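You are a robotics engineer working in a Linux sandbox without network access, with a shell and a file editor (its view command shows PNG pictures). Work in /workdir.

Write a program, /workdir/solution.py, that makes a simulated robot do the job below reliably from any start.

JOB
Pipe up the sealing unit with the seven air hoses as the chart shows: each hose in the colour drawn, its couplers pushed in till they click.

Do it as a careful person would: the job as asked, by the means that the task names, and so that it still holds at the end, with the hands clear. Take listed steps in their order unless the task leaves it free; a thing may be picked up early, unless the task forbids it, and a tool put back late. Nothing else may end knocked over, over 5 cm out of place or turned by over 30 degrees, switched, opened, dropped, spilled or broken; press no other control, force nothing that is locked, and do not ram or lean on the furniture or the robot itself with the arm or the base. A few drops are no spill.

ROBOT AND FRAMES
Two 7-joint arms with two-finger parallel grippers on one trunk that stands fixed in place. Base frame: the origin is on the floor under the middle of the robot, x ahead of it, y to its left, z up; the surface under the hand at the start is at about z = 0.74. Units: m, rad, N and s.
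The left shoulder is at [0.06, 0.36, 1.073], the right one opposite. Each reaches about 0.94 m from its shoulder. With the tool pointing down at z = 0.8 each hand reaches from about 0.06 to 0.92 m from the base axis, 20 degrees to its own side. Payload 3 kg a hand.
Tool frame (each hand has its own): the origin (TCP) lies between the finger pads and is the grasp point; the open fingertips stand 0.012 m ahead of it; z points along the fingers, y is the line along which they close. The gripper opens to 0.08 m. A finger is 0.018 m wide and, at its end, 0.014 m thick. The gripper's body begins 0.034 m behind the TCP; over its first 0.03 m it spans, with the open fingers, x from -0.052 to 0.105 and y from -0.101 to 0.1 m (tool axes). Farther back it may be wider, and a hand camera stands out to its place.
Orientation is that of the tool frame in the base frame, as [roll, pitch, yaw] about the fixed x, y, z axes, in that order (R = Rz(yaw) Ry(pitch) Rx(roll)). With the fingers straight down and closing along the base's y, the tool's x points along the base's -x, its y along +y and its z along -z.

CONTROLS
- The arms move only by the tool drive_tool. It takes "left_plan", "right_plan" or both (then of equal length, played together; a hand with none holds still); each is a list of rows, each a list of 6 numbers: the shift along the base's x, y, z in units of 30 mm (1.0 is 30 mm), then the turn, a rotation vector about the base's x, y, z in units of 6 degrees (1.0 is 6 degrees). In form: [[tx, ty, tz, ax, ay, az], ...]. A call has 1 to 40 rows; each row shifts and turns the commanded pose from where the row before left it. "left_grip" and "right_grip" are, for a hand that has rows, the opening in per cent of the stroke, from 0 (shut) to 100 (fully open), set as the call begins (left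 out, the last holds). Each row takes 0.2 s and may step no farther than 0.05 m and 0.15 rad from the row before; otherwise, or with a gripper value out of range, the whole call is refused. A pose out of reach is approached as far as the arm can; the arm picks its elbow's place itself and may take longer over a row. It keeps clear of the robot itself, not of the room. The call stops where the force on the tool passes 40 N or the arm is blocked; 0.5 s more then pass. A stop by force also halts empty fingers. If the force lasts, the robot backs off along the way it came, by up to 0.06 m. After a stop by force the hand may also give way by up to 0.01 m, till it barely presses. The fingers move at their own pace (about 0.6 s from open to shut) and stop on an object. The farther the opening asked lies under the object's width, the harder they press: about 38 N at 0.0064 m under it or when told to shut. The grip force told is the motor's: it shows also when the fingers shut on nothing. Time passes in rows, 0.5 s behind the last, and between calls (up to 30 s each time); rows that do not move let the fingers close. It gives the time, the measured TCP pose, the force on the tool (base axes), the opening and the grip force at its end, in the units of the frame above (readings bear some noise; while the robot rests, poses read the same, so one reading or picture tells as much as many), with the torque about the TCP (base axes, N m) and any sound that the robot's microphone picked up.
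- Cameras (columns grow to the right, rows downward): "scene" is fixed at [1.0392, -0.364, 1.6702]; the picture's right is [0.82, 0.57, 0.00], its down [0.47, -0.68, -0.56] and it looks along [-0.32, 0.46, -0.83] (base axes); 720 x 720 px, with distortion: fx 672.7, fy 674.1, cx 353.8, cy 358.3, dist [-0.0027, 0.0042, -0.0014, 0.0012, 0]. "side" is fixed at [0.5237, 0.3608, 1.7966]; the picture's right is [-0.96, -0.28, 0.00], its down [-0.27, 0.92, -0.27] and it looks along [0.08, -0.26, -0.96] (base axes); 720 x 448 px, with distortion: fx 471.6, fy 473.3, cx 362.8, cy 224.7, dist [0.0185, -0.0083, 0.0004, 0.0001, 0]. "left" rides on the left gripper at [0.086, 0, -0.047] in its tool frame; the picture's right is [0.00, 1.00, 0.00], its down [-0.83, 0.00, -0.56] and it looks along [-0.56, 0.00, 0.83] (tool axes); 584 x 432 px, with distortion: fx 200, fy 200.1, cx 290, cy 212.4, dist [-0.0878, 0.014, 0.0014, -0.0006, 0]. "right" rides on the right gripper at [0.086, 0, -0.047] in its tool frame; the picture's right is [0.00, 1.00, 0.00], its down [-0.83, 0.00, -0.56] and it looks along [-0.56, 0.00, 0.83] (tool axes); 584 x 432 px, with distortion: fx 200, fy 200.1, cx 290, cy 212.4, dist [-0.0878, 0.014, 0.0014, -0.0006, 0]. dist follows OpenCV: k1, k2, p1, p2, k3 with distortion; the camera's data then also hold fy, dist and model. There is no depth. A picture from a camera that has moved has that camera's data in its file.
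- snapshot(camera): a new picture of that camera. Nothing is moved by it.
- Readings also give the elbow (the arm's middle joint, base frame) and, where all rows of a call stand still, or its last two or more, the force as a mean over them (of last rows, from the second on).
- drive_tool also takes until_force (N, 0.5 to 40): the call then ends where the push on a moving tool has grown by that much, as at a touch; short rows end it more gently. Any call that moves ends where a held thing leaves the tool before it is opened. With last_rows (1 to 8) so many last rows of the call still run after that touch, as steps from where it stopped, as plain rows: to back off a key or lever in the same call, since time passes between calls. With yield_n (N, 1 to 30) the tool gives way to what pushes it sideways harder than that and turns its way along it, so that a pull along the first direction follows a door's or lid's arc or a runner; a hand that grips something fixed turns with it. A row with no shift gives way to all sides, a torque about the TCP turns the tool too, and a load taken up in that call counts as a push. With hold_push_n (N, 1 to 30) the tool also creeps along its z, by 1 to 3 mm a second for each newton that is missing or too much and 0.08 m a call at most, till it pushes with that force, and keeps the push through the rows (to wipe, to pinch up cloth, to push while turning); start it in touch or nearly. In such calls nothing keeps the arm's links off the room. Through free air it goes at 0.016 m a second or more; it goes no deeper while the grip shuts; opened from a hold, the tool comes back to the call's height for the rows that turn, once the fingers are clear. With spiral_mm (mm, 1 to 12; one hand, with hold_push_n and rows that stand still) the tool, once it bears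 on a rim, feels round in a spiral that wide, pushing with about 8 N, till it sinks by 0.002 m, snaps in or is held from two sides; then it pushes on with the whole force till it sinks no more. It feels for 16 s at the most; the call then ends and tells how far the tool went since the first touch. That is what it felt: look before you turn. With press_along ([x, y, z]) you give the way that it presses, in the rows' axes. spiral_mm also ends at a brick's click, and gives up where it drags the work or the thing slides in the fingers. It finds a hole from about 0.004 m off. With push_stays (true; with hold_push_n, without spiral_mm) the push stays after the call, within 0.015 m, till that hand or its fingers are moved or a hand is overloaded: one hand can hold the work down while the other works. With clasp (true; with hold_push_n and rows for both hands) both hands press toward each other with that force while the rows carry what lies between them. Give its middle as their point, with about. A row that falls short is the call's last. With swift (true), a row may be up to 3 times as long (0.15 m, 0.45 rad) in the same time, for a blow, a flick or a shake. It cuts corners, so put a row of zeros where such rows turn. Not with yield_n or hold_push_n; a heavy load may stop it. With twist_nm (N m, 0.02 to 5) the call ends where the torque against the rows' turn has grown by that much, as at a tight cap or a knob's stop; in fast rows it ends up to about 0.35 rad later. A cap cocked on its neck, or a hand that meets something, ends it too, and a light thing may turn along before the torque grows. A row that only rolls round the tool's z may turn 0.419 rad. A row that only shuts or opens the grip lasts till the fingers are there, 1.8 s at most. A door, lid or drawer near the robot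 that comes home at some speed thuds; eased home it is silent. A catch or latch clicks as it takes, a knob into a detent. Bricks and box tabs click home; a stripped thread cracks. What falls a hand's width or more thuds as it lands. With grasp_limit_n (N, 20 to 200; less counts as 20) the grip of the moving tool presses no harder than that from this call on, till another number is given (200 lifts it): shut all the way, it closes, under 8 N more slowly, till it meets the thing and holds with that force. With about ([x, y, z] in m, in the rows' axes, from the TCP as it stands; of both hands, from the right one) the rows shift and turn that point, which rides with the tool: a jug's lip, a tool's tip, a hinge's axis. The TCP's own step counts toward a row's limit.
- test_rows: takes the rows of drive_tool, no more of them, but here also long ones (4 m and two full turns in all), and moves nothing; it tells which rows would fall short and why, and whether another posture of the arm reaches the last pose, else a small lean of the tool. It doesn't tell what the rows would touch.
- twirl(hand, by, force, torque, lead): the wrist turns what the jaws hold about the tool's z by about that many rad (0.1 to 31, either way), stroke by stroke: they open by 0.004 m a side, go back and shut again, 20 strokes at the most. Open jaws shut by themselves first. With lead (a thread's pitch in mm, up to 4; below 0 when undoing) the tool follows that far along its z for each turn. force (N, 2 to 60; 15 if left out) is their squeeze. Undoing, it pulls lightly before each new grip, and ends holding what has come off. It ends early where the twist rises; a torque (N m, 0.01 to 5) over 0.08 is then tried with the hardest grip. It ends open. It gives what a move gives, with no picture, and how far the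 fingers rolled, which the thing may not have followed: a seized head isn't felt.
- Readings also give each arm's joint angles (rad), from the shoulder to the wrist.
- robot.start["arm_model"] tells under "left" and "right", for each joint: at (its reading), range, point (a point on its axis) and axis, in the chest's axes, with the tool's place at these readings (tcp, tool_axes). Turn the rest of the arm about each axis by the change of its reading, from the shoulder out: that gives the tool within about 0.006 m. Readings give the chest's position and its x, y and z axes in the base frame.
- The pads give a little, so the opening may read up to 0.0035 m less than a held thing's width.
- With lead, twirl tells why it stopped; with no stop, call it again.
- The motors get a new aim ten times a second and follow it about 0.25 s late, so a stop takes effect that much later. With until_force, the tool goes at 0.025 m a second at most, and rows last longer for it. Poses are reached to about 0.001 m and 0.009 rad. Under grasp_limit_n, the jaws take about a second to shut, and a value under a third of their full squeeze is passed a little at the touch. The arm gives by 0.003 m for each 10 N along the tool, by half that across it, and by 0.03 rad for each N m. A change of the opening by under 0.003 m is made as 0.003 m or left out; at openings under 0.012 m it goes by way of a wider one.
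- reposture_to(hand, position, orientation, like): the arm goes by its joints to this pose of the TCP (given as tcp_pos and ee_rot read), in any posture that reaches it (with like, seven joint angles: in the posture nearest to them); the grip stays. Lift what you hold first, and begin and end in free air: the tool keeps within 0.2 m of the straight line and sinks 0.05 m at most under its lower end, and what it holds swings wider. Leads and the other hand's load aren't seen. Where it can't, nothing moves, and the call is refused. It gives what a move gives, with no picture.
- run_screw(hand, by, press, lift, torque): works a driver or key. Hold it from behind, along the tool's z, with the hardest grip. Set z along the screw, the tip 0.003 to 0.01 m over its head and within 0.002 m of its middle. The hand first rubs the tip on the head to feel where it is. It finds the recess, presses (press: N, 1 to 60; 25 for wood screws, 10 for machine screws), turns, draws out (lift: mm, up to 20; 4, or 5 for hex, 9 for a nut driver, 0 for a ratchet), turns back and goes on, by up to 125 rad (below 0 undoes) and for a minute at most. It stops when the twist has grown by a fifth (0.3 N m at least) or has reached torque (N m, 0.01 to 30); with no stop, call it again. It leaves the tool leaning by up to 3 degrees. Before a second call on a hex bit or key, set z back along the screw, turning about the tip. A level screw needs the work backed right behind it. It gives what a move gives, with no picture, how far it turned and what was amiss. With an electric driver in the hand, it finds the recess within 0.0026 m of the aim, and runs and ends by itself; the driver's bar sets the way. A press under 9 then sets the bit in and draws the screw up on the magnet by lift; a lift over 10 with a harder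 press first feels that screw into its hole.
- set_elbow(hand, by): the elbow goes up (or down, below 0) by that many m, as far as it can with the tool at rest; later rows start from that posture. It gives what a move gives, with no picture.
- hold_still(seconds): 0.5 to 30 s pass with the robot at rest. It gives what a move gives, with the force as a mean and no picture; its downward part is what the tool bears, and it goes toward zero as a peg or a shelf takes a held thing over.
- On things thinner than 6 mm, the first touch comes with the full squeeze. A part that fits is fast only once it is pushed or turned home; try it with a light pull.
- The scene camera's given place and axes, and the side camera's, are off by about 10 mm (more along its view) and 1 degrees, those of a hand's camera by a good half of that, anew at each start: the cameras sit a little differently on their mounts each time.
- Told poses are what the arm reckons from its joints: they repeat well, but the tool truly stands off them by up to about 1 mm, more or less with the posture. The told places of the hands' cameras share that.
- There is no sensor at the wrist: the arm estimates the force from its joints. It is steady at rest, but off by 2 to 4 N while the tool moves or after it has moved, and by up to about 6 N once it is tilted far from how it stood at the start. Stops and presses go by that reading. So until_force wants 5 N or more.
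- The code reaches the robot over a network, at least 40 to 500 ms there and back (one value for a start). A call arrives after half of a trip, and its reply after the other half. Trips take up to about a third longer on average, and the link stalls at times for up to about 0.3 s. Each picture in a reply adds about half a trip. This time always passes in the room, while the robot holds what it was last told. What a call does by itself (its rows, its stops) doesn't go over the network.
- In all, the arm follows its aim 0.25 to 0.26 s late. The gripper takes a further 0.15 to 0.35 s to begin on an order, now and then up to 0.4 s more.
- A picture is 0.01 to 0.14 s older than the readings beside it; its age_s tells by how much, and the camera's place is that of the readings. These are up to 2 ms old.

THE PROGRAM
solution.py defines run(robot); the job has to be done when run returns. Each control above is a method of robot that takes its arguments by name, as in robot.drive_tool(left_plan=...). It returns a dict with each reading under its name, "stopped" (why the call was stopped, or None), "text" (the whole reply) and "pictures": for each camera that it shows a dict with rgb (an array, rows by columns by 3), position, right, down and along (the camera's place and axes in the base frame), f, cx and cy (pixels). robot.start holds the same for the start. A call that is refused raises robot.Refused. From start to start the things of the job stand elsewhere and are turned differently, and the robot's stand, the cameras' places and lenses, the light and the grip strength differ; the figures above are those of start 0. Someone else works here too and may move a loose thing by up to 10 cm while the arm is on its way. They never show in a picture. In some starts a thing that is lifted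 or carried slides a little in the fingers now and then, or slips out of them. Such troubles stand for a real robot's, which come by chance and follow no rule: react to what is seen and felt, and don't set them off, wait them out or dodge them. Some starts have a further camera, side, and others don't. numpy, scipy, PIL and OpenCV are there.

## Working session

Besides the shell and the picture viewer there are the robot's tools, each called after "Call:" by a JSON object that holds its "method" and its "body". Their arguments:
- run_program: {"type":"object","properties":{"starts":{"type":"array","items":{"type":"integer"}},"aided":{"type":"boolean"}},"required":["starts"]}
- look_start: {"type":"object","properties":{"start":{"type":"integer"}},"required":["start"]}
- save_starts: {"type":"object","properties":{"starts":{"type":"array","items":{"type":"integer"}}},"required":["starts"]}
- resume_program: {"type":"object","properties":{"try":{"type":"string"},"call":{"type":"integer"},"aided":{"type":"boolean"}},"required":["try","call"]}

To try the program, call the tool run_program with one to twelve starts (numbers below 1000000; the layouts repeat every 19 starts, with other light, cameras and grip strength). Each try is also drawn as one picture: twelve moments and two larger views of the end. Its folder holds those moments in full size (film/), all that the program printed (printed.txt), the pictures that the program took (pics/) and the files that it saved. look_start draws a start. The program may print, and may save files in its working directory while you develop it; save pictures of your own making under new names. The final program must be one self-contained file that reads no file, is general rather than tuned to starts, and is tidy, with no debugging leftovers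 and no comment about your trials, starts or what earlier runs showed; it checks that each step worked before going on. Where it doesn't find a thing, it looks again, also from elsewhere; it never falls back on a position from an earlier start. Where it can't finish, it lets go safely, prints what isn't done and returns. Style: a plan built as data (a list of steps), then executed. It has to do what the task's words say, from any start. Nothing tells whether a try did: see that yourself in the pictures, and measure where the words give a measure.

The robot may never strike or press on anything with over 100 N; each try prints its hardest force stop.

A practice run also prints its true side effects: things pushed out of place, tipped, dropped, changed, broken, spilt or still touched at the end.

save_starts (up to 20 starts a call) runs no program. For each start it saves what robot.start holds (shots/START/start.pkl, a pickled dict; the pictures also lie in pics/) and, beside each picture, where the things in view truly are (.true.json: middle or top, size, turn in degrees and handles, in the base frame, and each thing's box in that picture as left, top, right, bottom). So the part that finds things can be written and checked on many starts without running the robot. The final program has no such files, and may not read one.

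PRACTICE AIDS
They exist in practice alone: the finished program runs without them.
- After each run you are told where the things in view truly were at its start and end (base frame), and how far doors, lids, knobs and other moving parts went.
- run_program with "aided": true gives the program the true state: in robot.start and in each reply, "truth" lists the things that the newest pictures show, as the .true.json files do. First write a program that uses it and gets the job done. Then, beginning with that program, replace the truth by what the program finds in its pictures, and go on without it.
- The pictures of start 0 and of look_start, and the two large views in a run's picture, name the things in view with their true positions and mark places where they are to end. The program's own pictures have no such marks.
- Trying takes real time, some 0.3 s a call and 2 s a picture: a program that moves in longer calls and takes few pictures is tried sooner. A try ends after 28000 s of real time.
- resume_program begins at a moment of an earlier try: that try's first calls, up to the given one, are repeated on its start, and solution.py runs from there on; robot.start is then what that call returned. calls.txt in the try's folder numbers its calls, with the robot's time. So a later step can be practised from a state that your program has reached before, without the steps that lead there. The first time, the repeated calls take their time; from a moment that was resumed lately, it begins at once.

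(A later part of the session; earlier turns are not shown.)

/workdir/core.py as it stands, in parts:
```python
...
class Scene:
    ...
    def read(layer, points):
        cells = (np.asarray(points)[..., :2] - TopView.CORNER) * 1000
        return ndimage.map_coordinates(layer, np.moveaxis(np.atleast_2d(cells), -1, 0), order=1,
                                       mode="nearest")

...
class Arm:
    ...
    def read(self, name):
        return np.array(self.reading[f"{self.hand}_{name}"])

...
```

```bash
cd /workdir && sed -n 330,760p solution.py
```

```text
    return cv2.resize(sums / counts[..., None], image.shape[1::-1])


def classify(shades):
    """How much each pixel looks like each colour and like steel; the table's shade is 1."""
    red, green, blue = cv2.split(shades)
    tint = (blue - red) / (blue + red + 0.25)
    layers = {"blue": ramp(tint, 0.1, 0.32), "yellow": ramp(tint, -0.1, -0.34)}
    plain = 1 - layers["blue"] - layers["yellow"]
    layers["black"] = plain * ramp(green - 1.7 * np.clip(blue - red, 0, 0.1), 0.72, 0.44)
    layers["steel"] = (plain - layers["black"]) * np.maximum(ramp(blue - red, 0.02, 0.08),
                                                             ramp(green, 1.1, 1.3))
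    return layers


def coupler_outlines(place, yaw):
    """The two rims of each of a coupler's parts, as an array of parts by points by three."""
    turn = np.linspace(0, 2 * np.pi, 16, endpoint=False)
    rims = [[np.c_[np.full(16, end), radius * np.cos(turn), radius * np.sin(turn)]
             for end in (back, front)] for back, front, radius, _ in COUPLER_PARTS]
    return Frame(*place, yaw).to_base(np.reshape(rims, (-1, 32, 3)))


def likeness(outlines, eye, to_pixels, colour, steel):
    """How well a coupler with these outlines explains patches of the colour and steel layers."""
    labels = np.zeros(colour.shape, np.uint8)
    pixels = np.round(16 * to_pixels(outlines)).astype(np.int32)
    for part in np.argsort(-np.linalg.norm(outlines.mean(1) - eye, axis=1)):
        cv2.fillConvexPoly(labels, cv2.convexHull(pixels[part]), int(part) + 1, shift=4)
    drawn = labels > 0
    area, coloured, shiny = (np.bincount(labels[drawn] - 1, weights, len(COUPLER_PARTS))
                             for weights in (None, colour[drawn], steel[drawn]))
    gains = np.where([part[3] for part in COUPLER_PARTS], 2 * coloured - area,
                     0.9 * shiny - 0.3 * area - 0.3 * coloured)
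    return gains.sum(), gains / (area + 1)


def climb(merit, start, steps, rounds=3):
    """Pattern search for the highest merit."""
    best, values = merit(start), np.array(start, float)
    for scale in 0.5 ** np.arange(rounds):
        for _ in range(6):
            trials = [values + sign * scale * step for step in np.diag(steps) for sign in (1, -1)]
            merits = [merit(trial) for trial in trials]
            if max(merits) <= best:
                break
            best, values = max(merits), trials[int(np.argmax(merits))]
    return best, values


def looks_seated(view, port):
    """Whether the shiny ferrule of a coupler shows at the right distance before a port."""
    xs = np.arange(-0.06, 0.0, 0.0005)
    strip = grid(xs, PORTS[port] + np.linspace(-0.001, 0.001, 3), PORT_HEIGHT)
    light = ndimage.uniform_filter1d(view.sample(view.balanced().min(2), strip).mean(1), 15)
    contrast = light[16:-16] - (light[:-32] + light[32:]) / 2
    return SEATED_GAPS[0] <= -xs[16 + contrast.argmax()] <= SEATED_GAPS[1]


class TopView:
    """What one picture shows on the table, as layers with a cell for each square millimetre."""

    CORNER = np.array([-0.42, -0.64])
    POINTS = grid(np.arange(-0.42, 0.2, 0.001), np.arange(-0.64, 0.64, 0.001), 0.004)

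    def __init__(self, view):
        self.view = view
        shades = view.sample(cv2.GaussianBlur(view.balanced(), (0, 0), 0.5), self.POINTS, 1.0)
        x, y = self.POINTS[..., 0], self.POINTS[..., 1]
        self.seen = (view.sample(self.open_pixels(), self.POINTS) > 0.99) & (x > TABLE[0][0]) & (
            x < TABLE[0][1]) & (y > TABLE[1][0]) & (y < TABLE[1][1])
        table = smooth(shades, self.seen.astype(np.float32), 30)
        for limit, sigma in ((0.25, 20), (0.12, 12)):
            bare = self.seen & (np.abs(shades / table - 1).max(2) < limit)
            table = smooth(shades, bare.astype(np.float32), sigma)
        flat = shades / table
        sharp = np.abs(cv2.GaussianBlur(flat, (0, 0), 1.2) - cv2.GaussianBlur(flat, (0, 0), 3))
        soft = self.seen & (sharp.max(2) < 0.035) & (flat.min(2) > 0.55) & (np.ptp(flat, 2) < 0.08)
        soft = cv2.erode(soft.astype(np.float32), np.ones((3, 3)))
        self.shades = flat / smooth(flat, soft, 6)
        self.layers = {name: layer * self.seen for name, layer in classify(self.shades).items()}
        self.couplers = [found for colour in COLOURS for found in self.find_couplers(colour)]

    def open_pixels(self):
        """Where the picture shows neither the gripper nor the unit."""
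        view, half = self.view, self.view.picture["opening"] / 2
        solids = [grid(xs, ends, zs) for xs, ys, zs in UNIT_BOXES
                  for ends in itertools.pairwise(np.linspace(*ys, 16))]
        for side in (1, -1):
            sections = [view.from_tool(grid([-x, x], side * (half + np.array(ys)), z))
                        for z, x, *ys in FINGER_SECTIONS]
            solids += [np.array(pair) for pair in itertools.pairwise(sections)]
        mask = np.ones(view.picture["rgb"].shape[:2], np.float32)
        mask[int(view.project(view.from_tool(np.array([0.0, 0.0, -0.028])))[1]):] = 0
        for corners in solids:
            if view.faces(corners).any():
                pixels = np.round(view.project(corners.reshape(-1, 3))).astype(np.int32)
                cv2.fillConvexPoly(mask, cv2.convexHull(pixels), 0)
        return mask

    def cells(self, points):
        """Column and row of the cells that show these points."""
        rays = np.asarray(points) - self.view.origin
        flat = self.view.origin + rays * (0.004 - self.view.origin[2]) / rays[..., 2:]
        return (flat[..., :2] - self.CORNER)[..., ::-1] * 1000

    def find_couplers(self, colour):
        patches = cv2.morphologyEx((cv2.blur(self.layers[colour], (3, 3)) > 0.5).astype(np.uint8),
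                                   cv2.MORPH_CLOSE, np.ones((5, 5)))
        depth = cv2.GaussianBlur(cv2.distanceTransform(patches, cv2.DIST_L2, 5), (0, 0), 1.5)
        depth += cv2.GaussianBlur(self.layers["steel"], (0, 0), 8) * 4
        found = []
        for _ in range(20):
            row, column = np.unravel_index(depth.argmax(), depth.shape)
            if depth[row, column] < 3.8:
                break
            cv2.circle(depth, (int(column), int(row)), 11, 0, -1)
            coupler = self.fit_coupler(colour, row, column)
            if coupler.score > 0.15 and not any(coupler.overlaps(other) for other in found):
                found.append(coupler)
        return found

    def fit_coupler(self, colour, row, column):
        shift = np.array([[2.0, 0, 100 - 2 * column], [0, 2.0, 100 - 2 * row]])
        patches = [cv2.warpAffine(self.layers[name], shift, (201, 201))
                   for name in (colour, "steel")]

        def judge(values):
            return likeness(coupler_outlines([*values[:2], SLEEVE_RADIUS], values[2]),
                            self.view.origin, lambda p: 2 * self.cells(p) + shift[:, 2], *patches)

        def merit(values):
            return judge(values)[0]

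        starts = [np.r_[self.POINTS[row, column, :2], yaw] for yaw in range(0, 360, 10)]
        merits = np.array([merit(start) for start in starts])
        tops = np.flatnonzero(merits == ndimage.maximum_filter1d(merits, 7, mode="wrap"))
        _, values = max((climb(merit, starts[k], [0.001, 0.001, 3.0])
                         for k in tops[np.argsort(-merits[tops])[:2]]), key=lambda fit: fit[0])
        hose, ferrule, sleeve, collar, _ = judge(values)[1]
        return Coupler(colour, np.r_[values[:2], SLEEVE_RADIUS], wrap(values[2]),
                       0.3 * hose + 0.3 * ferrule + 0.5 * sleeve + collar)


@dataclass(eq=False)
class Hose:
    """A hose as followed from one of its couplers; the other is None unless it is seen loose."""
    near: Coupler
    far: Coupler | None
    path: np.ndarray
    doubt: float = 0.0

    def reversed(self):
        """The hose from its other end; an unseen coupler is supposed there, with no score."""
        supposed = Coupler(self.near.colour, 6 * self.path[-1] - 5 * self.path[-2],
                           bearing(self.path[-1] - self.path[-2]), 0.0)
        return Hose(self.far or supposed, self.near, self.path[::-1], self.doubt)

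    @property
    def bend(self):
        """1 if the other leg lies on the left of the near coupler, -1 if on its right."""
        steps = np.diff(self.path[len(self.path) // 3:-len(self.path) // 3], axis=0)
        return np.sign(np.cross(steps[:-1], steps[1:])[:, 2].sum())


class Strand:
    """The likeliest courses of the hose that leaves a coupler, found by beam search."""

    TURNS = np.array([0, 5, -5, 12, -12, 22, -22, 36, -36])

    def __init__(self, coupler, start, evidence, length):
        self.coupler, self.beams = coupler, []
        places = start + np.outer([0, -0.002, 0.002], heading(coupler.yaw + 90)[:2])
        yaws, costs = np.full(3, coupler.yaw + 180.0), np.zeros(3)
        for _ in range(round(length / TRACE_STEP)):
            parents = np.repeat(np.arange(len(yaws)), len(self.TURNS))
            yaws = (yaws[:, None] + self.TURNS).ravel()
            places = places[parents] + TRACE_STEP * heading(yaws)[:, :2]
            costs = ((costs[:, None] + (self.TURNS / 28) ** 2).ravel()
                     + 2 * (1 - Scene.read(evidence, places)) ** 2)
            order = np.argsort(costs)
            keys = np.round(np.c_[places[order] / 0.002, yaws[order] % 360 / 12]) @ [1e5, 1e2, 1]
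            kept = order[np.sort(np.unique(keys, return_index=True)[1])[:400]]
            places, yaws, costs = places[kept], yaws[kept], costs[kept]
            self.beams.append((places, yaws, costs, parents[kept]))

    def path(self, level, index):
        points = []
        for places, _, _, parents in self.beams[level::-1]:
            points.append([*places[index], 0.0])
            index = parents[index]
        return np.array(points[::-1])

    def alone(self):
        return Hose(self.coupler, None, self.path(len(self.beams) - 1, 0))

    def join(self, other):
        """The best hose that the two strands make where they meet halfway."""
        best = (np.inf,)
        for level in round(HOSE_LENGTH / 2 / TRACE_STEP) + np.arange(-8, 8):
            (here, yaws, costs, _), (there, back, more, _) = self.beams[level], other.beams[level]
            gaps = distance(here[:200, None], there[:200]) / 0.003
            kinks = wrap(yaws[:200, None] - back[:200] + 180) / 28
            excess = (2 * (level + 1) * TRACE_STEP - HOSE_LENGTH) / 0.014
            sums = (costs[:200, None] + more[:200] + excess ** 2
                    + np.minimum(gaps ** 2 + kinks ** 2, 12 + gaps))
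            best = min(best, (sums.min(), level, *np.unravel_index(sums.argmin(), sums.shape)))
        doubt, level, mine, theirs = best
        return Hose(self.coupler, other.coupler,
                    np.r_[self.path(level, mine), other.path(level, theirs)[-2::-1]], doubt)


class Scene:
    """Top views joined into one; each cell comes from the view that looks most squarely at it."""

    def __init__(self, views, least_score=0.33):
        self.tops = [TopView(view) for view in views]
        slants = np.array([distance(TopView.POINTS, top.view.origin) / top.view.origin[2]
                           + 9.0 * ~top.seen for top in self.tops])
        self.sources, self.seen = slants.argmin(0), slants.min(0) < 1.8
        self.layers = {name: self.seen * self.sources.choose([t.layers[name] for t in self.tops])
                       for name in COLOURS}
        self.clutter = np.clip(sum(self.layers.values()), 0, 1)
        self.couplers = []
        for found in sorted((c for top in self.tops for c in top.couplers), key=lambda c: -c.score):
            if found.score > least_score and not any(found.overlaps(c) for c in self.couplers):
                self.couplers.append(found)

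    @staticmethod
    def cells(points):
        cells = (np.asarray(points)[..., :2] - TopView.CORNER) * 1000
        return np.round(cells[..., ::-1]).astype(np.int32)

    @staticmethod
    def read(layer, points):
        cells = (np.asarray(points)[..., :2] - TopView.CORNER) * 1000
        return ndimage.map_coordinates(layer, np.moveaxis(np.atleast_2d(cells), -1, 0), order=1,
                                       mode="nearest")

    def source(self, point):
        """The top view from which the scene has the cell at this point."""
        column, row = self.cells(point)
        return self.tops[self.sources[row, column]]

    def paint(self, layer, coupler, value, width):
        ends = [coupler.place + along * heading(coupler.yaw) for along in (-0.008, 0.016)]
        cv2.line(layer, *self.cells(ends).tolist(), value, width)

    def evidence(self, colour):
        """How likely each cell lies on a hose of this colour; hidden cells count as undecided."""
        own = ramp(cv2.GaussianBlur(self.layers[colour], (0, 0), 1.2), 0.05,
                   0.4 if colour == "yellow" else 0.65)
        x, y = TopView.POINTS[..., 0], TopView.POINTS[..., 1]
        on_unit = (x > 0.0) & (y > UNIT_ENDS[0]) & (y < UNIT_ENDS[1])
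        hidden = np.maximum(self.clutter - self.layers[colour], ~self.seen)
        hidden[on_unit] *= 0.3
        evidence = np.maximum(own, 0.6 * cv2.dilate(hidden, np.ones((5, 5))))
        for coupler in self.couplers:
            self.paint(evidence, coupler, 0.5, 17)
        return evidence

    def obstacles(self, hose):
        """What lies on the table besides this hose and its near coupler; couplers count most."""
        layer = ramp(self.clutter, 0.3, 0.7)
        cv2.polylines(layer, [self.cells(hose.path)], False, 0, 8)
        for coupler in self.couplers:
            cells = self.source(coupler.place).cells(coupler_outlines(coupler.place, coupler.yaw))
            hull = cv2.convexHull(np.round(cells[1:]).astype(np.int32).reshape(-1, 2))
            cv2.fillConvexPoly(layer, hull, 0)
            cv2.polylines(layer, [hull], True, 0, 5)
        for coupler in self.couplers:
            if coupler is not hose.near:
                self.paint(layer, coupler, 3, 13)
        return np.where(self.seen, layer, np.float32(0.08))

    def strand(self, coupler, length=0.6 * HOSE_LENGTH):
        start = coupler.tail[:2]
        if coupler.place[2] > 2 * SLEEVE_RADIUS:
            start = TopView.CORNER + self.source(start).cells(coupler.tail)[::-1] / 1000
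        return Strand(coupler, start, self.evidence(coupler.colour), length)

    def set_aside(self, one, other):
        """Let the hose between two plugged couplers count as mere clutter."""
        hose = self.strand(one).join(self.strand(other))
        if hose.doubt < MOST_DOUBT:
            cv2.polylines(self.layers[one.colour], [self.cells(hose.path)], False, 0, 7)

    def hoses(self, earlier, plugged=()):
        """The hoses on the loose and the given plugged couplers, as followed from either end.

        A coupler that has not moved since the earlier hoses were seen is hardly on a plugged hose,
        and between two such couplers the earlier course counts where the present one is unclear.
        """
        strands = [self.strand(coupler, 1.06 * HOSE_LENGTH) for coupler in plugged]
        strands += [self.strand(coupler) for coupler in self.couplers]
        joined = [a.join(b) for a, b in itertools.combinations(strands, 2)
                  if a.coupler.colour == b.coupler.colour]
        for hose, old in itertools.product(joined, earlier):
            if hose.far.matches(old.near) and hose.near in plugged:
                hose.doubt += 35
            elif hose.near.matches(old.near) and old.far and hose.far.matches(old.far):
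                if hose.doubt > old.doubt + 6:
                    hose.path, hose.doubt = old.path, old.doubt
        hoses, taken = [], set()
        for hose in sorted(joined, key=lambda hose: hose.doubt):
            if hose.doubt < MOST_DOUBT and not taken & {hose.near, hose.far}:
                hoses += [hose, hose.reversed()]
                taken |= {hose.near, hose.far}
        return hoses + [strand.alone() for strand in strands if strand.coupler not in taken]


# ---------------------------------------------------------------- moving an arm

def tool_turn(yaw, tilt):
    """Fingers down, camera at the back when facing along yaw, leaning back by tilt."""
    return Rotation.from_euler("ZY", [yaw, 180 - tilt], degrees=True)


def before_port(port, gap, lift=0.0):
    """The pose in which a held coupler lines up with a port, the TCP that far from its mouth."""
    return np.array([-gap, PORTS[port], PORT_HEIGHT + GRASP_HEIGHT - SLEEVE_RADIUS + lift, 0, LEAN])


class Arm:
    """One arm. Its poses are (x, y, z, yaw, tilt); the yaw counts on past a half turn."""

    def __init__(self, robot, hand, sounds):
        self.robot, self.hand, self.side, self.sounds = robot, hand, SIDES[hand], sounds
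        self.reading, self.pose, self.mount = robot.start, np.zeros(5), np.zeros(6)
        rolls = self.side * np.degrees(robot.start["arm_model"][hand]["range"][-1])
        self.wrist_range = np.sort(rolls) + [10, -10]
        self.refer_to(Frame(z=TABLE_Z))

    def read(self, name):
        return np.array(self.reading[f"{self.hand}_{name}"])

    def refer_to(self, frame):
        self.frame = frame
        self.shoulder = frame.from_base(SHOULDER * [1, self.side, 1])
        self.pose = self.measured()

    def measured(self):
        axes = self.frame.axes.T @ Rotation.from_euler("xyz", self.read("ee_rot")).as_matrix()
        yaw = self.pose[3] + wrap(bearing(-axes[:, 0]) - self.pose[3])
        tilt = -np.degrees(np.arcsin(axes[2, 0]))
        return np.r_[self.frame.from_base(self.read("tcp_pos")), yaw, tilt]

    def wrist_yaw(self, place, yaw):
        """The count of this yaw that lies nearest to the middle of the wrist's range."""
        middle = bearing(place[:2] - self.shoulder[:2]) + self.wrist_range.mean()
        return middle + wrap(yaw - middle)

    def reaches(self, *poses):
        x, y, z, yaw, tilt = np.array(poses, float).T
        lean = np.radians(tilt)[:, None]
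        along = heading(yaw) * np.sin(lean) - [0, 0, 1] * np.cos(lean)
        wrist = np.c_[x, y, z] - WRIST_BACK * along - self.shoulder
        axial = (wrist * along).sum(1)
        stretch = np.hypot(axial, np.sqrt((wrist ** 2).sum(1) - axial ** 2) - WRIST_OFFSET)
        roll = yaw - np.degrees(np.arctan2(wrist[:, 1], wrist[:, 0]))
        return bool(np.all((stretch < ARM_STRETCH) & (stretch > 0.21)
                           & (self.side * y > -0.25) & (y < LEFTMOST)
                           & (roll > self.wrist_range[0]) & (roll < self.wrist_range[1])))

    def serves(self, port):
        return self.reaches(before_port(port, 0.008))

    def listen(self, reply):
        for line in reply["text"].splitlines():
            if line.startswith("heard"):
                self.sounds.update(re.findall(r"[a-z]+", line))
        return reply

    def call(self, control, **arguments):
        """Use one of the robot's controls; tell why the call stopped, if it did."""
        try:
            self.reading = self.listen(control(**arguments))
        except self.robot.Refused as refusal:
            return f"refused: {refusal}"
        return self.reading["stopped"]

    def send(self, rows, opening, options):
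        options = {**options, f"{self.hand}_plan": np.array(rows).tolist()}
        if opening is not None:
            options[f"{self.hand}_grip"] = 100 * min(opening / STROKE, 1.0)
        return self.call(self.robot.drive_tool, **options)

    def raise_elbow(self):
        """Bring an elbow that has swung to one side back up, with the tool at rest."""
        aside = heading(bearing(self.pose[:3] - self.shoulder) + 90)
        if abs((self.frame.from_base(self.read("elbow")) - self.shoulder) @ aside) > 0.09:
            self.call(self.robot.set_elbow, hand=self.hand, by=0.3)

    def untwist(self, most=0.5):
        """In free air, undo the twist (rad) that the upper arm gathers from move to move."""
        first, _, twist, elbow, _, wrist, last = self.read("joint angles")
        if abs(twist) > most:
            self.call(self.robot.reposture_to, hand=self.hand,
                      position=self.read("tcp_pos").tolist(),
                      orientation=self.read("ee_rot").tolist(),
                      like=[first + twist, 0.0, 0.0, elbow, 0.0, wrist, last])

    def nudge(self, shift, rows=1, opening=None, **options):
        """Shift the tool's aim along the base's axes."""
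        self.send([[*np.divide(shift, 0.03 * rows), 0, 0, 0]] * rows, opening, options)
        self.pose = self.measured()

    def press(self, rise=0.0, **options):
        """Push toward the unit while the aim rises by so much; tell whether something clicked."""
        self.sounds.discard("snap")
        self.nudge([0, 0, rise], 4, hold_push_n=PUSH_FORCE,
                   press_along=self.frame.axes[:, 0].tolist(), **options)
        return "snap" in self.sounds

    def relax(self):
        """Give way until the tool hardly pushes."""
        for _ in range(4):
            if np.linalg.norm(self.read("ft_force")) > 5:
                self.nudge(0.0002 * self.read("ft_force"))

    def drive(self, poses, opening=None, **options):
        """Go through the poses, one a row; tell why the call stopped, if it did.

        The rows count from the measured pose, which makes up for the arm's sag.
        """
        last, rows = (self.read("tcp_pos"), Rotation.from_euler("xyz", self.read("ee_rot"))), []
        for pose in poses:
            aim = self.frame.to_base(pose[:3]), tool_turn(pose[3] + self.frame.yaw, pose[4])
            rows.append([*(aim[0] - last[0]) / 0.03,
                         *(aim[1] * last[1].inv()).as_rotvec(degrees=True) / 6])
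            last = aim
```

```bash
cd /workdir && sed -n 760,1120p solution.py
```

```text
            last = aim
        stopped = self.send(rows, opening, options)
        self.pose = np.array(poses[-1], float)
        gaps = np.array(poses) - self.measured()
        gaps = np.linalg.norm(gaps[:, :3], axis=1) + 0.002 * np.abs(wrap(gaps[:, 3:])).sum(1)
        if not stopped and gaps[-1] > 0.02:
            stopped = f"the {self.hand} arm fell short"
        if stopped:
            self.pose = poses[gaps.argmin()]
            self.pose = self.measured()
        return stopped

    def move(self, *waypoints, step=0.04, ease=3, opening=None, **options):
        """Go along straight lines through the waypoints, with eased ends and corners."""
        path = np.array([self.pose, *waypoints], float)
        legs = np.diff(path, axis=0)
        marks = np.r_[0, np.cumsum(np.maximum(np.linalg.norm(legs[:, :3], axis=1) / step,
                                              np.linalg.norm(legs[:, 3:], axis=1) / 7.5))]
        calls = int(marks[-1] // (38 - ease)) + 1
        for first, last in itertools.pairwise(np.linspace(0, marks[-1], calls + 1)):
            ticks = np.pad(np.linspace(first, last, int(last - first) + 2), ease - 1, "edge")
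            poses = np.array([np.convolve(np.interp(ticks, marks, values), np.ones(ease) / ease,
                                          "valid") for values in path.T]).T
            if self.pose[2] > 0.08:
                self.raise_elbow()
            stopped = self.drive(poses[1:], opening, **options)
            if stopped:
                return stopped
        return None

    def shift(self, x=0.0, y=0.0, z=0.0, **options):
        return self.move(self.pose + [x, y, z, 0, 0], **options)

    def settle(self):
        if np.linalg.norm((self.pose - self.measured())[:3]) > 0.0007:
            self.drive([self.pose])

    def set_opening(self, opening):
        self.nudge([0, 0, 0], opening=opening)
        return float(self.read("gripper_width"))

    def snapshot(self):
        return {**self.listen(self.robot.snapshot(camera=self.hand))["pictures"][self.hand],
                "tcp": self.read("tcp_pos"), "opening": self.read("gripper_width"),
                "tool": Rotation.from_euler("xyz", self.read("ee_rot")).as_matrix()}

    def look(self):
        return View(self.snapshot(), self.frame, self.mount)


# ---------------------------------------------------------------- planning moves

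@dataclass(eq=False)
class Hold:
    """A way to take a hose: by its near coupler, or pinched at a point of its path."""
    cost: float
    arm: Arm
    hose: Hose
    pose: np.ndarray
    opening: float
    point: int | None = None


@dataclass(eq=False)
class Leg:
    """A part of the way, with the length of a row and the number of rows that ease it."""
    waypoints: list
    step: float = 0.04
    ease: int = 3


@dataclass(eq=False)
class Move:
    """Take a hose, carry it along the legs, and plug it into the port or, with none, let go."""
    cost: float
    choices: "Choices"
    hold: Hold
    legs: list
    landing: np.ndarray
    port: str | None = None

    def dearer(self, extra):
        return replace(self, cost=self.cost + extra)


def cheapest(options):
    return min(filter(None, options), key=lambda option: option.cost, default=None)


def pose_at(place, z, yaw):
    return np.array([place[0], place[1], z, yaw, LEAN])


def turned(points, yaw):
    return np.asarray(points)[..., :2] @ heading(np.array([yaw, yaw + 90]))


def rectangle(place, yaw, back, front, half_width, spacing):
    """Rows of points, from back to front, that fill a rectangle turned to this yaw."""
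    ahead = np.linspace(back, front, round((front - back) / spacing) + 1)
    aside = np.linspace(-half_width, half_width, round(2 * half_width / spacing) + 1)
    return place[:3] + turned(grid(ahead, aside, 0.0), yaw)


def hand_fits(place, yaw, plugged):
    """Whether a hand can reach the table here without meeting the unit or a plugged coupler."""
    for name, part in HAND_PARTS.items():
        x, y, _ = rectangle(place, yaw, *part, 0.008).T
        if np.any((x > -0.004) & (y > UNIT_ENDS[0] - 0.006) & (y < UNIT_ENDS[1] + 0.006)):
            return False
        if name != "box" and any(np.any((x > -0.03) & (abs(y - PORTS[port]) < 0.009))
                                 for port in plugged):
            return False
    x, y, _ = rectangle(place, yaw, -0.012, 0.012, 0.028, 0.008).T
    (front, _), (right, left), _ = UNIT_BOXES[0]
    return not np.any((x > front - 0.004) & (y > right) & (y < left))


def on_table(points, margin):
    """Whether all the points lie on the table in front of the unit."""
    x, y = np.atleast_2d(points)[:, :2].T
    return np.all((x > TABLE[0][0] + margin) & (x < -margin) & (abs(y) < TABLE[1][1] - 0.1))


def under_loop(place, ports):
    """How surely the hose between these ports will hang over a place."""
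    low, high = sorted(PORTS[port] for port in ports)
    return float(ramp(max(low - place[1], place[1] - high, -0.25 - place[0]), 0.05, 0.0))


class Choices:
    """The ways to handle one hose of a scene, each with a cost that stands for its risk."""

    def __init__(self, fitter, scene, hose, anchor=None):
        self.arms, self.plugged, self.shunned = fitter.arms, fitter.plugged, list(fitter.shunned)
        self.scene, self.hose, self.anchor = scene, hose, anchor
        self.obstacles = scene.obstacles(hose)
        self.surroundings = cv2.blur(np.minimum(self.obstacles, 1), (45, 45))
        others = self.obstacles.copy()
        if hose.far:
            scene.paint(others, hose.far, 0, 19)
        self.crowding = 20 * cv2.blur(cv2.blur(others, (65, 65)), (65, 65))

    def burden(self):
        """The cost of drawing the hose out from under others."""
        path = self.hose.path
        over = Scene.read(self.scene.clutter - self.scene.layers[self.hose.near.colour], path)
        beside = Scene.read(cv2.dilate(np.minimum(self.obstacles, 1), np.ones((13, 13))), path)
        weights = np.where(np.arange(len(path)) * TRACE_STEP < 0.06, 2.5, 1.0)
        return min(float(weights @ (0.25 * ramp(over, 0.3, 0.7) + 0.015 * beside)), 2.0)

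    def hold_at(self, arm, place, yaw, opening, cost, point=None):
        pose = pose_at(place, PINCH_HEIGHT if point else GRASP_HEIGHT, arm.wrist_yaw(place, yaw))
        if not arm.reaches(pose) or not hand_fits(pose, yaw, self.plugged):
            return None

        def met(back, front, half_width):
            return Scene.read(self.obstacles, rectangle(pose, yaw, back, front, half_width, 0.0015))

        under_fingers = met(-0.01, 0.013, opening / 2 + 0.016).mean()
        under_camera = met(-0.11, -0.08, 0.018).mean()
        between_jaws = met(-0.01, 0.012, opening / 2 + 0.003).clip(0, 1).max(1).mean()
        through_jaws = min(met(*span, opening / 2 + 0.006).clip(0, 1).max(1).mean()
                           for span in ((-0.036, -0.022), (0.022, 0.036)))
        cost += (25 * under_fingers + 0.3 * under_camera + 4 * between_jaws + 3 * through_jaws
                 + 2 * Scene.read(self.surroundings, pose)[0]
                 + 1.5 * sum(distance(pose, place) < 0.018 for place in self.shunned))
        return Hold(cost + abs(pose[3]) / 900, arm, self.hose, pose, opening, point)

    def grasp(self, arm):
        """The best hold on the coupler's sleeve; closing fingers take up some skew."""
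        coupler = self.hose.near
        return cheapest(self.hold_at(arm, coupler.place, coupler.yaw + skew,
                                     0.022 + 0.00022 * abs(skew), (skew / 26) ** 2)
                        for skew in range(-24, 25, 8) if coupler.score)

    def pinch(self, arm):
        """The best hold on the hose: near the coupler if it is plugged in, else at its middle."""
        path, holds = self.hose.path, []
        favoured = 0.04 if self.anchor else HOSE_LENGTH / 2
        own = cv2.dilate(self.scene.layers[self.hose.near.colour], np.ones((3, 3)))
        for point in range(5, min(len(path) - 3, round(0.58 * HOSE_LENGTH / TRACE_STEP))):
            if Scene.read(own, path[point - 2:point + 3]).min() < 0.35:
                continue
            nearby = path[point - 3:point + 4] - path[point]
            for flip, skew in itertools.product((0, 180), (0, 20, -20)):
                yaw = bearing(nearby[-1] - nearby[0]) + flip + skew
                opening = max(0.011 + 2 * np.abs(nearby @ heading(yaw + 90)).max(), 0.014)
                cost = 6 * abs(point * TRACE_STEP - favoured) + (skew / 40) ** 2
                holds.append(self.hold_at(arm, path[point], yaw, opening, cost, point))
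        return cheapest(holds)

    def takers(self, place, yaw, ports):
        """The arms that could take a coupler that lies about so to one of the ports."""
        return [arm for arm in self.arms if any(arm.serves(port) for port in ports)
                and arm.reaches(pose_at(place + [0.02, -0.03 * arm.side, 0], GRASP_HEIGHT,
                                        arm.wrist_yaw(place, yaw)))]

    def slack(self, places):
        """The length that a plugged hose has to spare with its free end at these places."""
        root = port_mouth(self.anchor) + [-0.036, 0, 0.01]
        return HOSE_LENGTH - np.linalg.norm(np.array(places)[:, :3] - root, axis=1).max()

    def allows(self, hold, *poses):
        """Whether the arm and, if it is plugged in, the hose are long enough for the poses."""
        needed = 0.06 + hold.point * TRACE_STEP if hold.point else 0.03
        return (not self.anchor or self.slack(poses) > needed) and hold.arm.reaches(*poses)

    def hanging(self, hold, foot, over, length):
        """Legs that lift the hose above foot and bring it to touch the table below a pose.

        It leaves and meets the table slowly, and is eased for one period, so as not to swing.
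        """
        lifted = pose_at(np.clip(foot, [-0.24, -1, 0], [-0.08, 1, 0]), over[2], over[3])
        lifted = next(pose for pose in np.linspace(lifted, over, 21) if self.allows(hold, pose))
        nearly, clear = (pose_at(lifted, max(length + z, 0.1), over[3]) for z in (-0.06, 0.015))
        return [Leg([hold.pose + [0, 0, 0.06, 0, 0], nearly]), Leg([clear], 0.004, 1),
                Leg([lifted, over, pose_at(over, length + 0.022, over[3])], 0.04,
                    round(10 * np.sqrt(length))),
                Leg([pose_at(over, length - 0.018, over[3])], 0.003, 1)]

    def first_end(self, hold, port, mate):
        """The move to a port that lays the hose in two stretches, with its far end in the open."""
        root, ahead = np.array([-0.03, PORTS[port], 0.0]), np.array([HANG_OFFSET, 0, 0])
        options = []
        for side, x, aside in itertools.product((1, -1), (-0.16, -0.19, -0.22, -0.25),
                                                np.arange(0.19, 0.39, 0.03)):
            tip = np.array([x, PORTS[port] + side * aside, 0.0])
            span = distance(tip, root) / HOSE_LENGTH
            if span > 0.98 or not on_table(tip, 0.04):
                continue
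            outward = bearing(tip - root) + side * np.degrees(np.arccos(span))
            knee = root + HOSE_LENGTH / 2 * heading(outward)
            back = (knee - tip) / distance(knee, tip)
            way = [pose_at(place + ahead, HANG_LENGTH + z, 0) for place, z in (
                (tip, 0.055), (tip + 0.02 * back, -0.018), (tip + 0.12 * back, -0.064),
                (knee, -0.154))]
            if hold.arm.reaches(*way):
                landing = tip + 0.025 * back
                takers = self.takers(landing, bearing(-back), [mate])
                cost = (Scene.read(self.crowding, landing)[0] + 4 * abs(x + 0.2)
                        + 1.0 * (side * (PORTS[mate] - PORTS[port]) < 0)
                        + 0.3 * (side != self.hose.bend) + 2.0 * (not takers))
                options.append((cost, way, landing))
        if not options:
            return None
        cost, way, landing = min(options, key=lambda option: option[0])
        foot = (self.hose.far or self.hose.near).place + ahead
        legs = [*self.hanging(hold, foot, way[0], HANG_LENGTH),
                Leg([*way[1:], before_port(port, 0.06, 0.04)], 0.03, 4)]
        return Move(hold.cost + cost, self, hold, legs, landing, port)

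    def second_end(self, hold, port):
        """The move to a port in an arc over the other hoses."""
        middle = np.clip((hold.pose[1] + PORTS[port]) / 2, *PORTS[self.anchor] + np.r_[-0.28, 0.28])
        way = [hold.pose + [0, 0, 0.07, 0, 0], pose_at([-0.19, middle], 0.17, 0.3 * hold.pose[3]),
               before_port(port, 0.1, 0.07), before_port(port, 0.06, 0.04)]
        cost = hold.cost + 0.3 * abs(hold.arm.pose[1] - hold.pose[1])
        return Move(cost, self, hold, [Leg(way, 0.03)], hold.pose[:3], port)

    def shift(self, hold, ports):
        """The move that lays the coupler in the open, where an arm can take it to a port."""
        coupler, options = self.hose.near, []
        length = 0.036 + hold.point * TRACE_STEP if hold.point else 0.0
        shape = np.r_[[hold.pose[:3]], self.hose.path[:(hold.point or 0) + 12:4]] - coupler.place
        for turn, x, y in itertools.product(range(-150, 181, 30), np.arange(-0.26, -0.13, 0.03),
                                            np.arange(-0.45, 0.46, 0.03)):
            place = np.array([x, y, 0.0])
            points, far = place + turned(shape, turn), distance(place, coupler.place)
            if on_table(points, 0.05) and far > 0.04:
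                cost = (1.2 * Scene.read(self.crowding, place)[0] + 4 * abs(x + 0.19)
                        + 0.3 * Scene.read(self.crowding, points).mean() + abs(turn) / 400
                        + far * (1.2 if hold.point or self.anchor else 4.0))
                if self.anchor:  # a hose with much slack arches and stands its coupler on end
                    cost += 2.5 * max(self.slack([place]) - 0.1, 0)
                options.append((cost, place, points[0], turn))
        for cost, place, end, turn in sorted(options, key=lambda option: option[0]):
            yaw = hold.pose[3] + turn
            over = pose_at(place, max(length + 0.055, TRAVEL_HEIGHT), yaw)
            way = [pose_at(place + share * (end - place), 0.03 + rest * max(length - 0.048, 0), yaw)
                   for share, rest in ((0.1, 1.0), (0.4, 0.85), (0.75, 0.45), (1.0, 0.0))]
            if (self.allows(hold, over, *way) and self.takers(place, coupler.yaw + turn, ports)
                    and hand_fits(end, yaw, self.plugged)
                    and hand_fits(place + [0.02, 0, 0], coupler.yaw + turn, self.plugged)):
                legs = (self.hanging(hold, coupler.place, over, length) if hold.point
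                        else [Leg([pose_at(hold.pose, 0.085, hold.pose[3]), over])])
                return Move(hold.cost + cost - 0.5 * hold.arm.side * hold.pose[1], self, hold,
                            [*legs, Leg(way, 0.025)], place)
        return None

    def best_shift(self, ports):
        holds = [hold for arm in self.arms for hold in (self.grasp(arm), self.pinch(arm)) if hold]
        return cheapest(self.shift(hold, ports) for hold in holds)


# ---------------------------------------------------------------- doing the job

class Setback(Exception):
    """Something went otherwise than meant and has to be tried again."""


@dataclass(eq=False)
class Step:
    """One line of the chart: a hose of this colour between two ports."""
    ports: tuple
    colour: str
    landing: float | None = None
    tries: int = 0

    def __str__(self):
        return f"{self.colour} hose from {' to '.join(self.ports)}"

    @property
    def side(self):
        return np.sign(sum(PORTS[port] for port in self.ports))

    def coupler_in(self, port):
        return Coupler(self.colour, port_mouth(port) - [0.016, 0, 0], 0.0)


class Fitter:
    """Works through the plan with both arms and keeps track of what is plugged in."""

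    def __init__(self, robot, plan):
        self.robot, self.plan = robot, plan
        self.sounds = set()              # heard and not yet dealt with
        self.plugged = set()             # ports whose coupler has clicked
        self.doubtful = set()            # ports that have to be checked by touch
        self.shunned = []                # places where a hold has failed
        self.loose = []                  # the loose hoses before the latest one was begun
        self.setbacks = self.shifts = 0  # since the latest click
        self.arms = [Arm(robot, hand, self.sounds) for hand in SIDES]

    def steps(self, ends):
        """The steps that have so many ends plugged in."""
        return [step for step in self.plan if len(self.plugged & set(step.ports)) == ends]

    # Moving.

    def go(self, arm, *waypoints, **options):
        stopped = arm.move(*waypoints, **options)
        if stopped:
            raise Setback(stopped)

    def travel(self, arm, pose, opening=None):
        """Park the other hand, then take this one, empty, over everything to a pose."""
        for other in self.arms:
            if other is not arm:
                self.park(other)
        self.rise(arm)
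        self.go(arm, pose, step=0.048, opening=opening)
        arm.untwist()

    def rise(self, arm, back=0.0):
        if arm.pose[2] < TRAVEL_HEIGHT - 0.012:
            arm.shift(x=-back, z=TRAVEL_HEIGHT - arm.pose[2], step=0.03, ease=2)

    def sink(self, arm, pose):
        """Feel the way down to a pose; tell by how much the tool stays above it."""
        heights = [z for z in (*np.arange(0.028, 0.003, -0.004), 0.002, 0.001, 0.0)
                   if pose[2] + z < arm.pose[2] + 0.001]
```

```bash
cd /workdir && sed -n 1120,1442p solution.py
```

```text
                   if pose[2] + z < arm.pose[2] + 0.001]
        arm.drive([pose + [0, 0, z, 0, 0] for z in heights], until_force=10)
        return arm.measured()[2] - pose[2]

    def park(self, arm):
        pose = np.array([-0.2, 0.5 * arm.side, 0.27, 0, 0])
        if np.abs(arm.pose - pose)[:3].max() > 0.02:
            self.rise(arm)
            arm.move(pose, step=0.048)
            arm.untwist()

    def let_go(self, arm, back=0.0):
        arm.set_opening(max(arm.read("gripper_width") + 0.0055, 0.013))
        self.rise(arm, back)

    def recover(self):
        """Lay down whatever is still held, and get the hands clear."""
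        for arm in self.arms:
            if arm.read("grip_force") > 10:
                if arm.read("gripper_width") > 0.001 and arm.pose[2] > 0.04:
                    place = [np.clip(arm.pose[0], -0.2, -0.15), arm.pose[1]]
                    arm.move(*(pose_at(place, z, arm.pose[3]) for z in (arm.pose[2], 0.04)))
                self.let_go(arm)
            self.rise(arm)

    # Looking.

    def find_unit(self):
        """Find the unit roughly by its buttons, then closely with each hand's camera."""
        self.spot_unit()
        for number, arm in enumerate(self.arms):
            for inward in (0.0, 0.05, 0.11):
                pictures = []
                for x, y, z, yaw, tilt in CALIBRATION_POSES:
                    self.travel(arm, [x, arm.side * (y - inward), z, arm.side * yaw, tilt], STROKE)
                    pictures.append(arm.snapshot())
                frame, arm.mount, sound = calibrate(pictures, arm.frame)
                if sound:
                    for each in self.arms[number:]:
                        each.refer_to(frame)
                    break
            else:
                raise Setback("the ports of the unit cannot be made out")

    def glances(self):
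        """The first pictures, then new ones, each time with a hand in another place."""
        yield self.robot.start["pictures"].values()
        for (x, y, z, yaw, tilt), arm in itertools.product(SEARCH_POSES, self.arms):
            self.go(arm, [x, arm.side * y, z, arm.side * yaw, tilt])
            yield arm.snapshot(), self.robot.snapshot(camera="scene")["pictures"]["scene"]

    def spot_unit(self):
        for pictures in self.glances():
            poses = [pose for picture in pictures for pose in unit_from_buttons(picture)]
            if poses:
                x, y, yaw = np.median(poses, 0)
                for arm in self.arms:
                    arm.refer_to(Frame(x, y, TABLE_Z, yaw))
                return
        raise Setback("the sealing unit is not in sight")

    def views(self, ys):
        """Look down on the table at these places along it; after setbacks, from others nearby."""
        x, aside, tilt = SURVEY_POSES[self.setbacks % len(SURVEY_POSES)]
        arms = sorted(self.arms, key=lambda arm: abs(arm.pose[1]))
        views = []
        for y in sorted(ys, key=lambda y: -arms[0].side * y):
            pose = [x, y + aside, 0.22, 0, tilt]
            arm = next((arm for arm in arms if arm.reaches(pose)), None)
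            if arm:
                self.travel(arm, pose, STROKE)
                views.append(arm.look())
        if not views:
            raise Setback("no hand can look at that place")
        return views

    def survey(self, ys):
        scene = Scene(self.views(ys), 0.33 if self.setbacks < 3 else 0.2)
        for step in self.steps(2):
            scene.set_aside(*map(step.coupler_in, step.ports))
        return scene

    def inspect(self):
        """Look the piping over, and tell which of the plugged ports seem to have come undone."""
        views = self.views((0.18, 0.0, -0.17))
        return {port for port in self.plugged if not looks_seated(
            min(views, key=lambda view: abs(view.origin[1] - PORTS[port])), port)}

    # Handling.

    def check_hold(self, hold):
        """Look closely at what is to be taken, and correct the hold."""
        arm, hose, pose = hold.arm, hold.hose, hold.pose
        above = pose_at(pose[:3] + 0.03 * heading(pose[3]), TRAVEL_HEIGHT - 0.01, pose[3])
        if not arm.reaches(above):
            above[:2] = pose[:2]
        self.travel(arm, above, hold.opening)
        scene = Scene([arm.look()], 0.25)
        if hold.point:
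            offsets = np.arange(-0.012, 0.0121, 0.0005)
            shifts = np.outer(offsets, heading(pose[3] + 90))
            layer = cv2.GaussianBlur(scene.layers[hose.near.colour], (0, 0), 1.0)
            match = Scene.read(layer, hose.path[hold.point - 2:hold.point + 3] + shifts[:, None])
            best = np.argmax(match.mean(1) - 15 * np.abs(offsets))
            if match[best].mean() > 0.4:
                return replace(hold, pose=pose + [*shifts[best], 0, 0])
            return None
        for coupler in scene.couplers:
            if coupler.colour == hose.near.colour and coupler.overlaps(hose.near):
                better = Choices(self, scene, scene.strand(coupler, 0.06).alone()).grasp(arm)
                if better and better.cost < hold.cost + 1.2 + 0.5 * self.setbacks:
                    return better
        return None

    def take(self, planned):
        hold = self.check_hold(planned)
        self.shunned.append(planned.pose[:3])
        if not hold:
            raise Setback("the hose does not lie as it seemed to")
        arm = hold.arm
        if abs(hold.pose[3] - arm.pose[3]) > 20:
            self.go(arm, pose_at(hold.pose, arm.pose[2], hold.pose[3]))
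        self.go(arm, *(hold.pose + [0, 0, z, 0, 0] for z in (0.075, 0.028)), step=0.025, ease=2,
                opening=hold.opening)
        if self.sink(arm, hold.pose) > 0.0045:
            raise Setback("something lies under the fingers")
        width = arm.set_opening(0.0)
        low, high = (0.0012, 0.0042) if hold.point else (0.0115, 0.0142)
        if not low < width < high:
            raise Setback(f"the fingers closed to {1000 * width:.1f} mm")
        self.shunned.pop()
        return replace(hold, pose=pose_at(hold.pose, arm.measured()[2], hold.pose[3]))

    def carry(self, arm, *legs):
        width = arm.read("gripper_width")
        for leg in legs:
            self.go(arm, *leg.waypoints, step=leg.step, ease=leg.ease)
            if arm.read("gripper_width") < max(0.3 * width, width - 0.004):
                raise Setback("the hose slipped out of the fingers")
            if leg is legs[0] and arm.pose[2] > 0.15:
                arm.untwist(0.7)

    def lay_down(self, arm, hold):
        if not hold.point:
            self.sink(arm, pose_at(arm.pose, hold.pose[2] + 0.002, arm.pose[3]))
        self.let_go(arm)

    def push_home(self, hold, port):
        """Push the held coupler into a port, and tell whether it clicked.

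        One that sits askew in the fingers jams. It is then rocked level about its tip: upward if
        the hand had to sink to find the hole, else downward.
        """
        arm, lift = hold.arm, hold.pose[2] - GRASP_HEIGHT - 0.0005
        ready = before_port(port, 0.034, lift) + [0, 0, 0, 0, PUSH_SAG]
        self.carry(arm, Leg([ready + [-0.01, 0, 0.003, 0, 0], ready], 0.015, 2))
        arm.settle()
        self.doubtful.add(port)
        clicked = arm.press(spiral_mm=5)
        if not clicked:
            way = 1 if arm.pose[2] < ready[2] - 0.002 else -1
            clicked = any(arm.press(0.004 * way) for _ in range(7)
                          if way * (arm.pose[2] - ready[2]) < 0.006 and arm.pose[0] < -0.0115)
            arm.relax()
        if not clicked:
            self.carry(arm, Leg([arm.pose - [0.02, 0, 0, 0, 0]], 0.004, 1))
        self.doubtful.discard(port)
        return clicked

    def feel_port(self, port):
        """Feel for a coupler in a port, by its ferrule, and press it home if it is there."""
        arm = min(self.arms, key=lambda arm: (not arm.serves(port), abs(arm.pose[1] - PORTS[port])))
        self.travel(arm, before_port(port, 0.04, 0.066), 0.017)
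        self.go(arm, before_port(port, 0.04, 0.024), ease=2)
        self.sink(arm, before_port(port, 0.04))
        there = arm.set_opening(0.0) > 0.0042
        self.sounds.discard("snap")
        if there:
            arm.shift(x=0.014, step=0.0008, ease=1, until_force=PUSH_FORCE + 6)
        self.doubtful.discard(port)
        if there and ("snap" in self.sounds or port in self.plugged):
            self.plugged.add(port)
            self.let_go(arm, 0.015)
        else:
            print(f"port {port} is not plugged")
            self.plugged.discard(port)
            self.recover()

    def perform(self, step, move):
        hold = self.take(move.hold)
        arm, step.landing = hold.arm, move.landing[1]
        self.carry(arm, *move.legs)
        if not move.port:
            self.lay_down(arm, hold)
            self.shifts += 1
        elif self.push_home(hold, move.port):
            print(f"{step}: clicked into port {move.port}")
            self.plugged.add(move.port)
            self.shifts = self.setbacks = 0
            self.let_go(arm, 0.015)
        else:
            self.carry(arm, Leg([before_port(move.port, 0.09, 0.04)]))
            back = move.choices.shift(hold, [move.port])
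            if back:
                step.landing = back.landing[1]
                self.carry(arm, Leg(back.legs[0].waypoints[1:]), back.legs[1])
                self.lay_down(arm, hold)
            raise Setback(f"no click at port {move.port}")

    # Choosing the next move.

    def plan_first_end(self):
        """Begin whichever step is easiest, or shift a hose so that one can be begun."""
        scene, waiting = self.survey((0.33, 0.0, -0.33)), self.steps(0)
        hoses = self.loose = scene.hoses(self.loose)
        moves, shifts = {}, []
        for hose in hoses:
            choices = Choices(self, scene, hose)
            ends = (hose.near, hose.far or hose.near)
            holds = list(filter(None, (choices.grasp(arm) for arm in self.arms)))
            base = choices.burden() - 2 * sum(end.place[0] for end in ends) + 3.0 * (not hose.far)
            costs = {step: base + self.hindrance(step, hose, hoses)
                     for step in waiting if step.colour == hose.near.colour}
            for step, hold in itertools.product(costs, holds):
                for port, mate in itertools.permutations(step.ports):
                    move = hold.arm.serves(port) and choices.first_end(hold, port, mate)
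                    if move:
                        moves[move.dearer(costs[step])] = step
            if costs:
                step = min(costs, key=costs.get)
                needless = any(hand_fits(end.place, end.yaw, self.plugged) for end in ends)
                shifts.append((costs[step] + 0.5 + needless + 0.7 * self.shifts, choices, step))
        for extra, choices, step in sorted(shifts, key=lambda shift: shift[0]):
            move = all(extra < move.cost for move in moves) and choices.best_shift(step.ports)
            if move:
                moves[move.dearer(extra)] = step
        if not moves:
            raise Setback("no hose of a wanted colour can be taken")
        return moves[cheapest(moves)], cheapest(moves)

    def hindrance(self, step, hose, hoses):
        """How much harder the other steps get if this hose is now used for this step."""
        waiting, side = self.steps(0), np.sign(hose.path[:, 1].mean())
        covered = sum(under_loop(other.near.place, step.ports) for other in hoses
                      if other.near not in (hose.near, hose.far))
        freed = max(under_loop(hose.near.place, other.ports) for other in waiting)
        spare = (sum(h.near.colour == step.colour and h.path[:, 1].mean() * side > 0 for h in hoses)
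                 > 2 * sum(other.colour == step.colour and other.side == side for other in waiting))
        return (0.7 * covered - 0.8 * freed + 1.5 * (step.side != side and not spare)
                + 2 * abs(PORTS[step.ports[0]] - PORTS[step.ports[1]]))

    def plan_second_end(self, step):
        """Follow the step's hose from its port; plug in its free end, or first shift it."""
        anchor, port = sorted(step.ports, key=lambda port: port not in self.plugged)
        step.tries += 1
        landing = PORTS[anchor] if step.landing is None else step.landing
        scene = self.survey([0.35 * PORTS[anchor] + 0.65 * landing])
        root = step.coupler_in(anchor)
        hose = next(h for h in scene.hoses(self.loose, [root]) if h.near is root).reversed()
        elsewhere = abs(hose.near.place[1] - landing) > 0.15
        if hose.near.score or elsewhere:
            step.landing = hose.near.place[1]
        if not hose.near.score and (self.setbacks < 3 or elsewhere):
            raise Setback(f"the free end of the {step} is not in sight")
        choices = Choices(self, scene, replace(hose, far=None), anchor)
        holds = filter(None, (choices.grasp(arm) for arm in self.arms if arm.serves(port)))
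        move = cheapest(choices.second_end(hold, port) for hold in holds)
        if not move or move.cost > 1.7:
            shift = choices.best_shift([port])
            move = cheapest([move, shift and shift.dearer(0.3 + 0.7 * self.shifts)])
        if not move:
            raise Setback(f"the free end of the {step} cannot be taken")
        return step, move

    def advance(self):
        """Do the next thing that the plan needs; tell whether anything was left to do."""
        if "pop" in self.sounds:
            self.doubtful |= self.inspect() or self.plugged
            self.sounds.discard("pop")
        begun = min(self.steps(1), key=lambda step: step.tries, default=None)
        if self.doubtful:
            for port in sorted(self.doubtful, key=PORTS.get):
                self.feel_port(port)
        elif begun and (begun.tries < 8 or not self.steps(0)):
            self.perform(*self.plan_second_end(begun))
        elif self.steps(0):
            self.perform(*self.plan_first_end())
        else:
            return False
        return True

    def execute(self):
        self.find_unit()
        inspections = 2
        for _ in range(MOST_MOVES):
            try:
                if not self.advance():
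                    if inspections:
                        inspections -= 1
                        self.doubtful = self.inspect()
                    if not self.doubtful:
                        return
            except Setback as setback:
                self.setbacks += 1
                if self.setbacks > MOST_SETBACKS:
                    raise
                print("trying again:", setback)
                self.recover()


def run(robot):
    plan = [Step((one, other), colour) for one, other, colour in CHART]
    fitter = Fitter(robot, plan)
    try:
        fitter.execute()
    except (Setback, robot.Refused) as setback:
        print("giving up:", setback)
        fitter.recover()
    for arm in fitter.arms:
        fitter.park(arm)
    for step in plan:
        if step not in fitter.steps(2):
            print("not done:", step)
```

```bash
cd /workdir && cat build.sh && grep -n "GRASP_HEIGHT - 0.0005" src/*.py && sed -i 's/hold.pose\[2\] - GRASP_HEIGHT - 0.0005/hold.pose[2] - GRASP_HEIGHT/' src/*.py && ls src && for f in src/*.py; do echo $f; tail -c 30 $f | od -c | tail -3; done
```

```text
cd /workdir; cat src/*.py > core.py
src/70_job.py:221:        arm, lift = hold.arm, hold.pose[2] - GRASP_HEIGHT - 0.0005
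00_head.py
10_geom.py
20_unit.py
30_see.py
40_scene.py
50_arm.py
60_choose.py
70_job.py
src/00_head.py
0000000   0   .   0   6   ,       -   1   2   )   ,       (   -   0   .
0000020   2   ,       0   .   0   ,       -   8   )   )  \n  \n
0000036
src/10_geom.py
0000000       b   o   r   d   e   r   V   a   l   u   e   =   (   o   u
0000020   t   s   i   d   e   ,   )       *       3   )  \n  \n
0000036
src/20_unit.py
0000000   e   s   [   :   4   ]   )   ,       v   a   l   u   e   s   [
0000020   4   :   1   0   ]   ,       s   o   u   n   d  \n  \n
0000036
src/30_see.py
0000000   r   u   l   e       +       0   .   5       *       s   l   e
0000020   e   v   e       +       c   o   l   l   a   r   )  \n
0000036
src/40_scene.py
0000000       s   t   r   a   n   d   .   c   o   u   p   l   e   r    
0000020   n   o   t       i   n       t   a   k   e   n   ]  \n
0000036
src/50_arm.py
0000000   o   t   (   )   ,       s   e   l   f   .   f   r   a   m   e
0000020   ,       s   e   l   f   .   m   o   u   n   t   )  \n
0000036
src/60_choose.py
0000000   l   d   ,       p   o   r   t   s   )       f   o   r       h
0000020   o   l   d       i   n       h   o   l   d   s   )  \n
0000036
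src/70_job.py
0000000                       p   r   i   n   t   (   "   n   o   t    
0000020   d   o   n   e   :   "   ,       s   t   e   p   )  \n
0000036
```

```bash
cd /workdir && python3 - <<'E'
s=open('src/20_unit.py').read().rstrip('\n')+'\n'
open('src/20_unit.py','w').write(s)
E
sh build.sh && python3 - <<'E'
import re,ast
s=open('/workdir/core.py').read()
print([s[:m.start()].count('\n') for m in re.finditer(r'\n\n\n\n',s)])
print([s[:m.start()].count('\n') for m in re.finditer(r'[^\n]\n\n# ----',s)])
ast.parse(s); print(max(map(len,s.splitlines())))
E
cp core.py solution.py; cp core.py v034.txt; sed -n 292,302p solution.py
```

```text
[]
[]
100
            scaled = fit.x
    values = prior + scaled * spread
    telling = sum(group <= set(ports) for ports in sightings for group in UNEVEN_PORTS)
    sound = (telling >= 2 and sum(len(ports) >= 4 for ports in sightings) >= 3
             and np.median(np.abs(fit.fun)) < 1.0)
    return Frame(*values[:4]), values[4:10], sound


# ---------------------------------------------------------------- finding hoses and couplers

@dataclass(eq=False)
```

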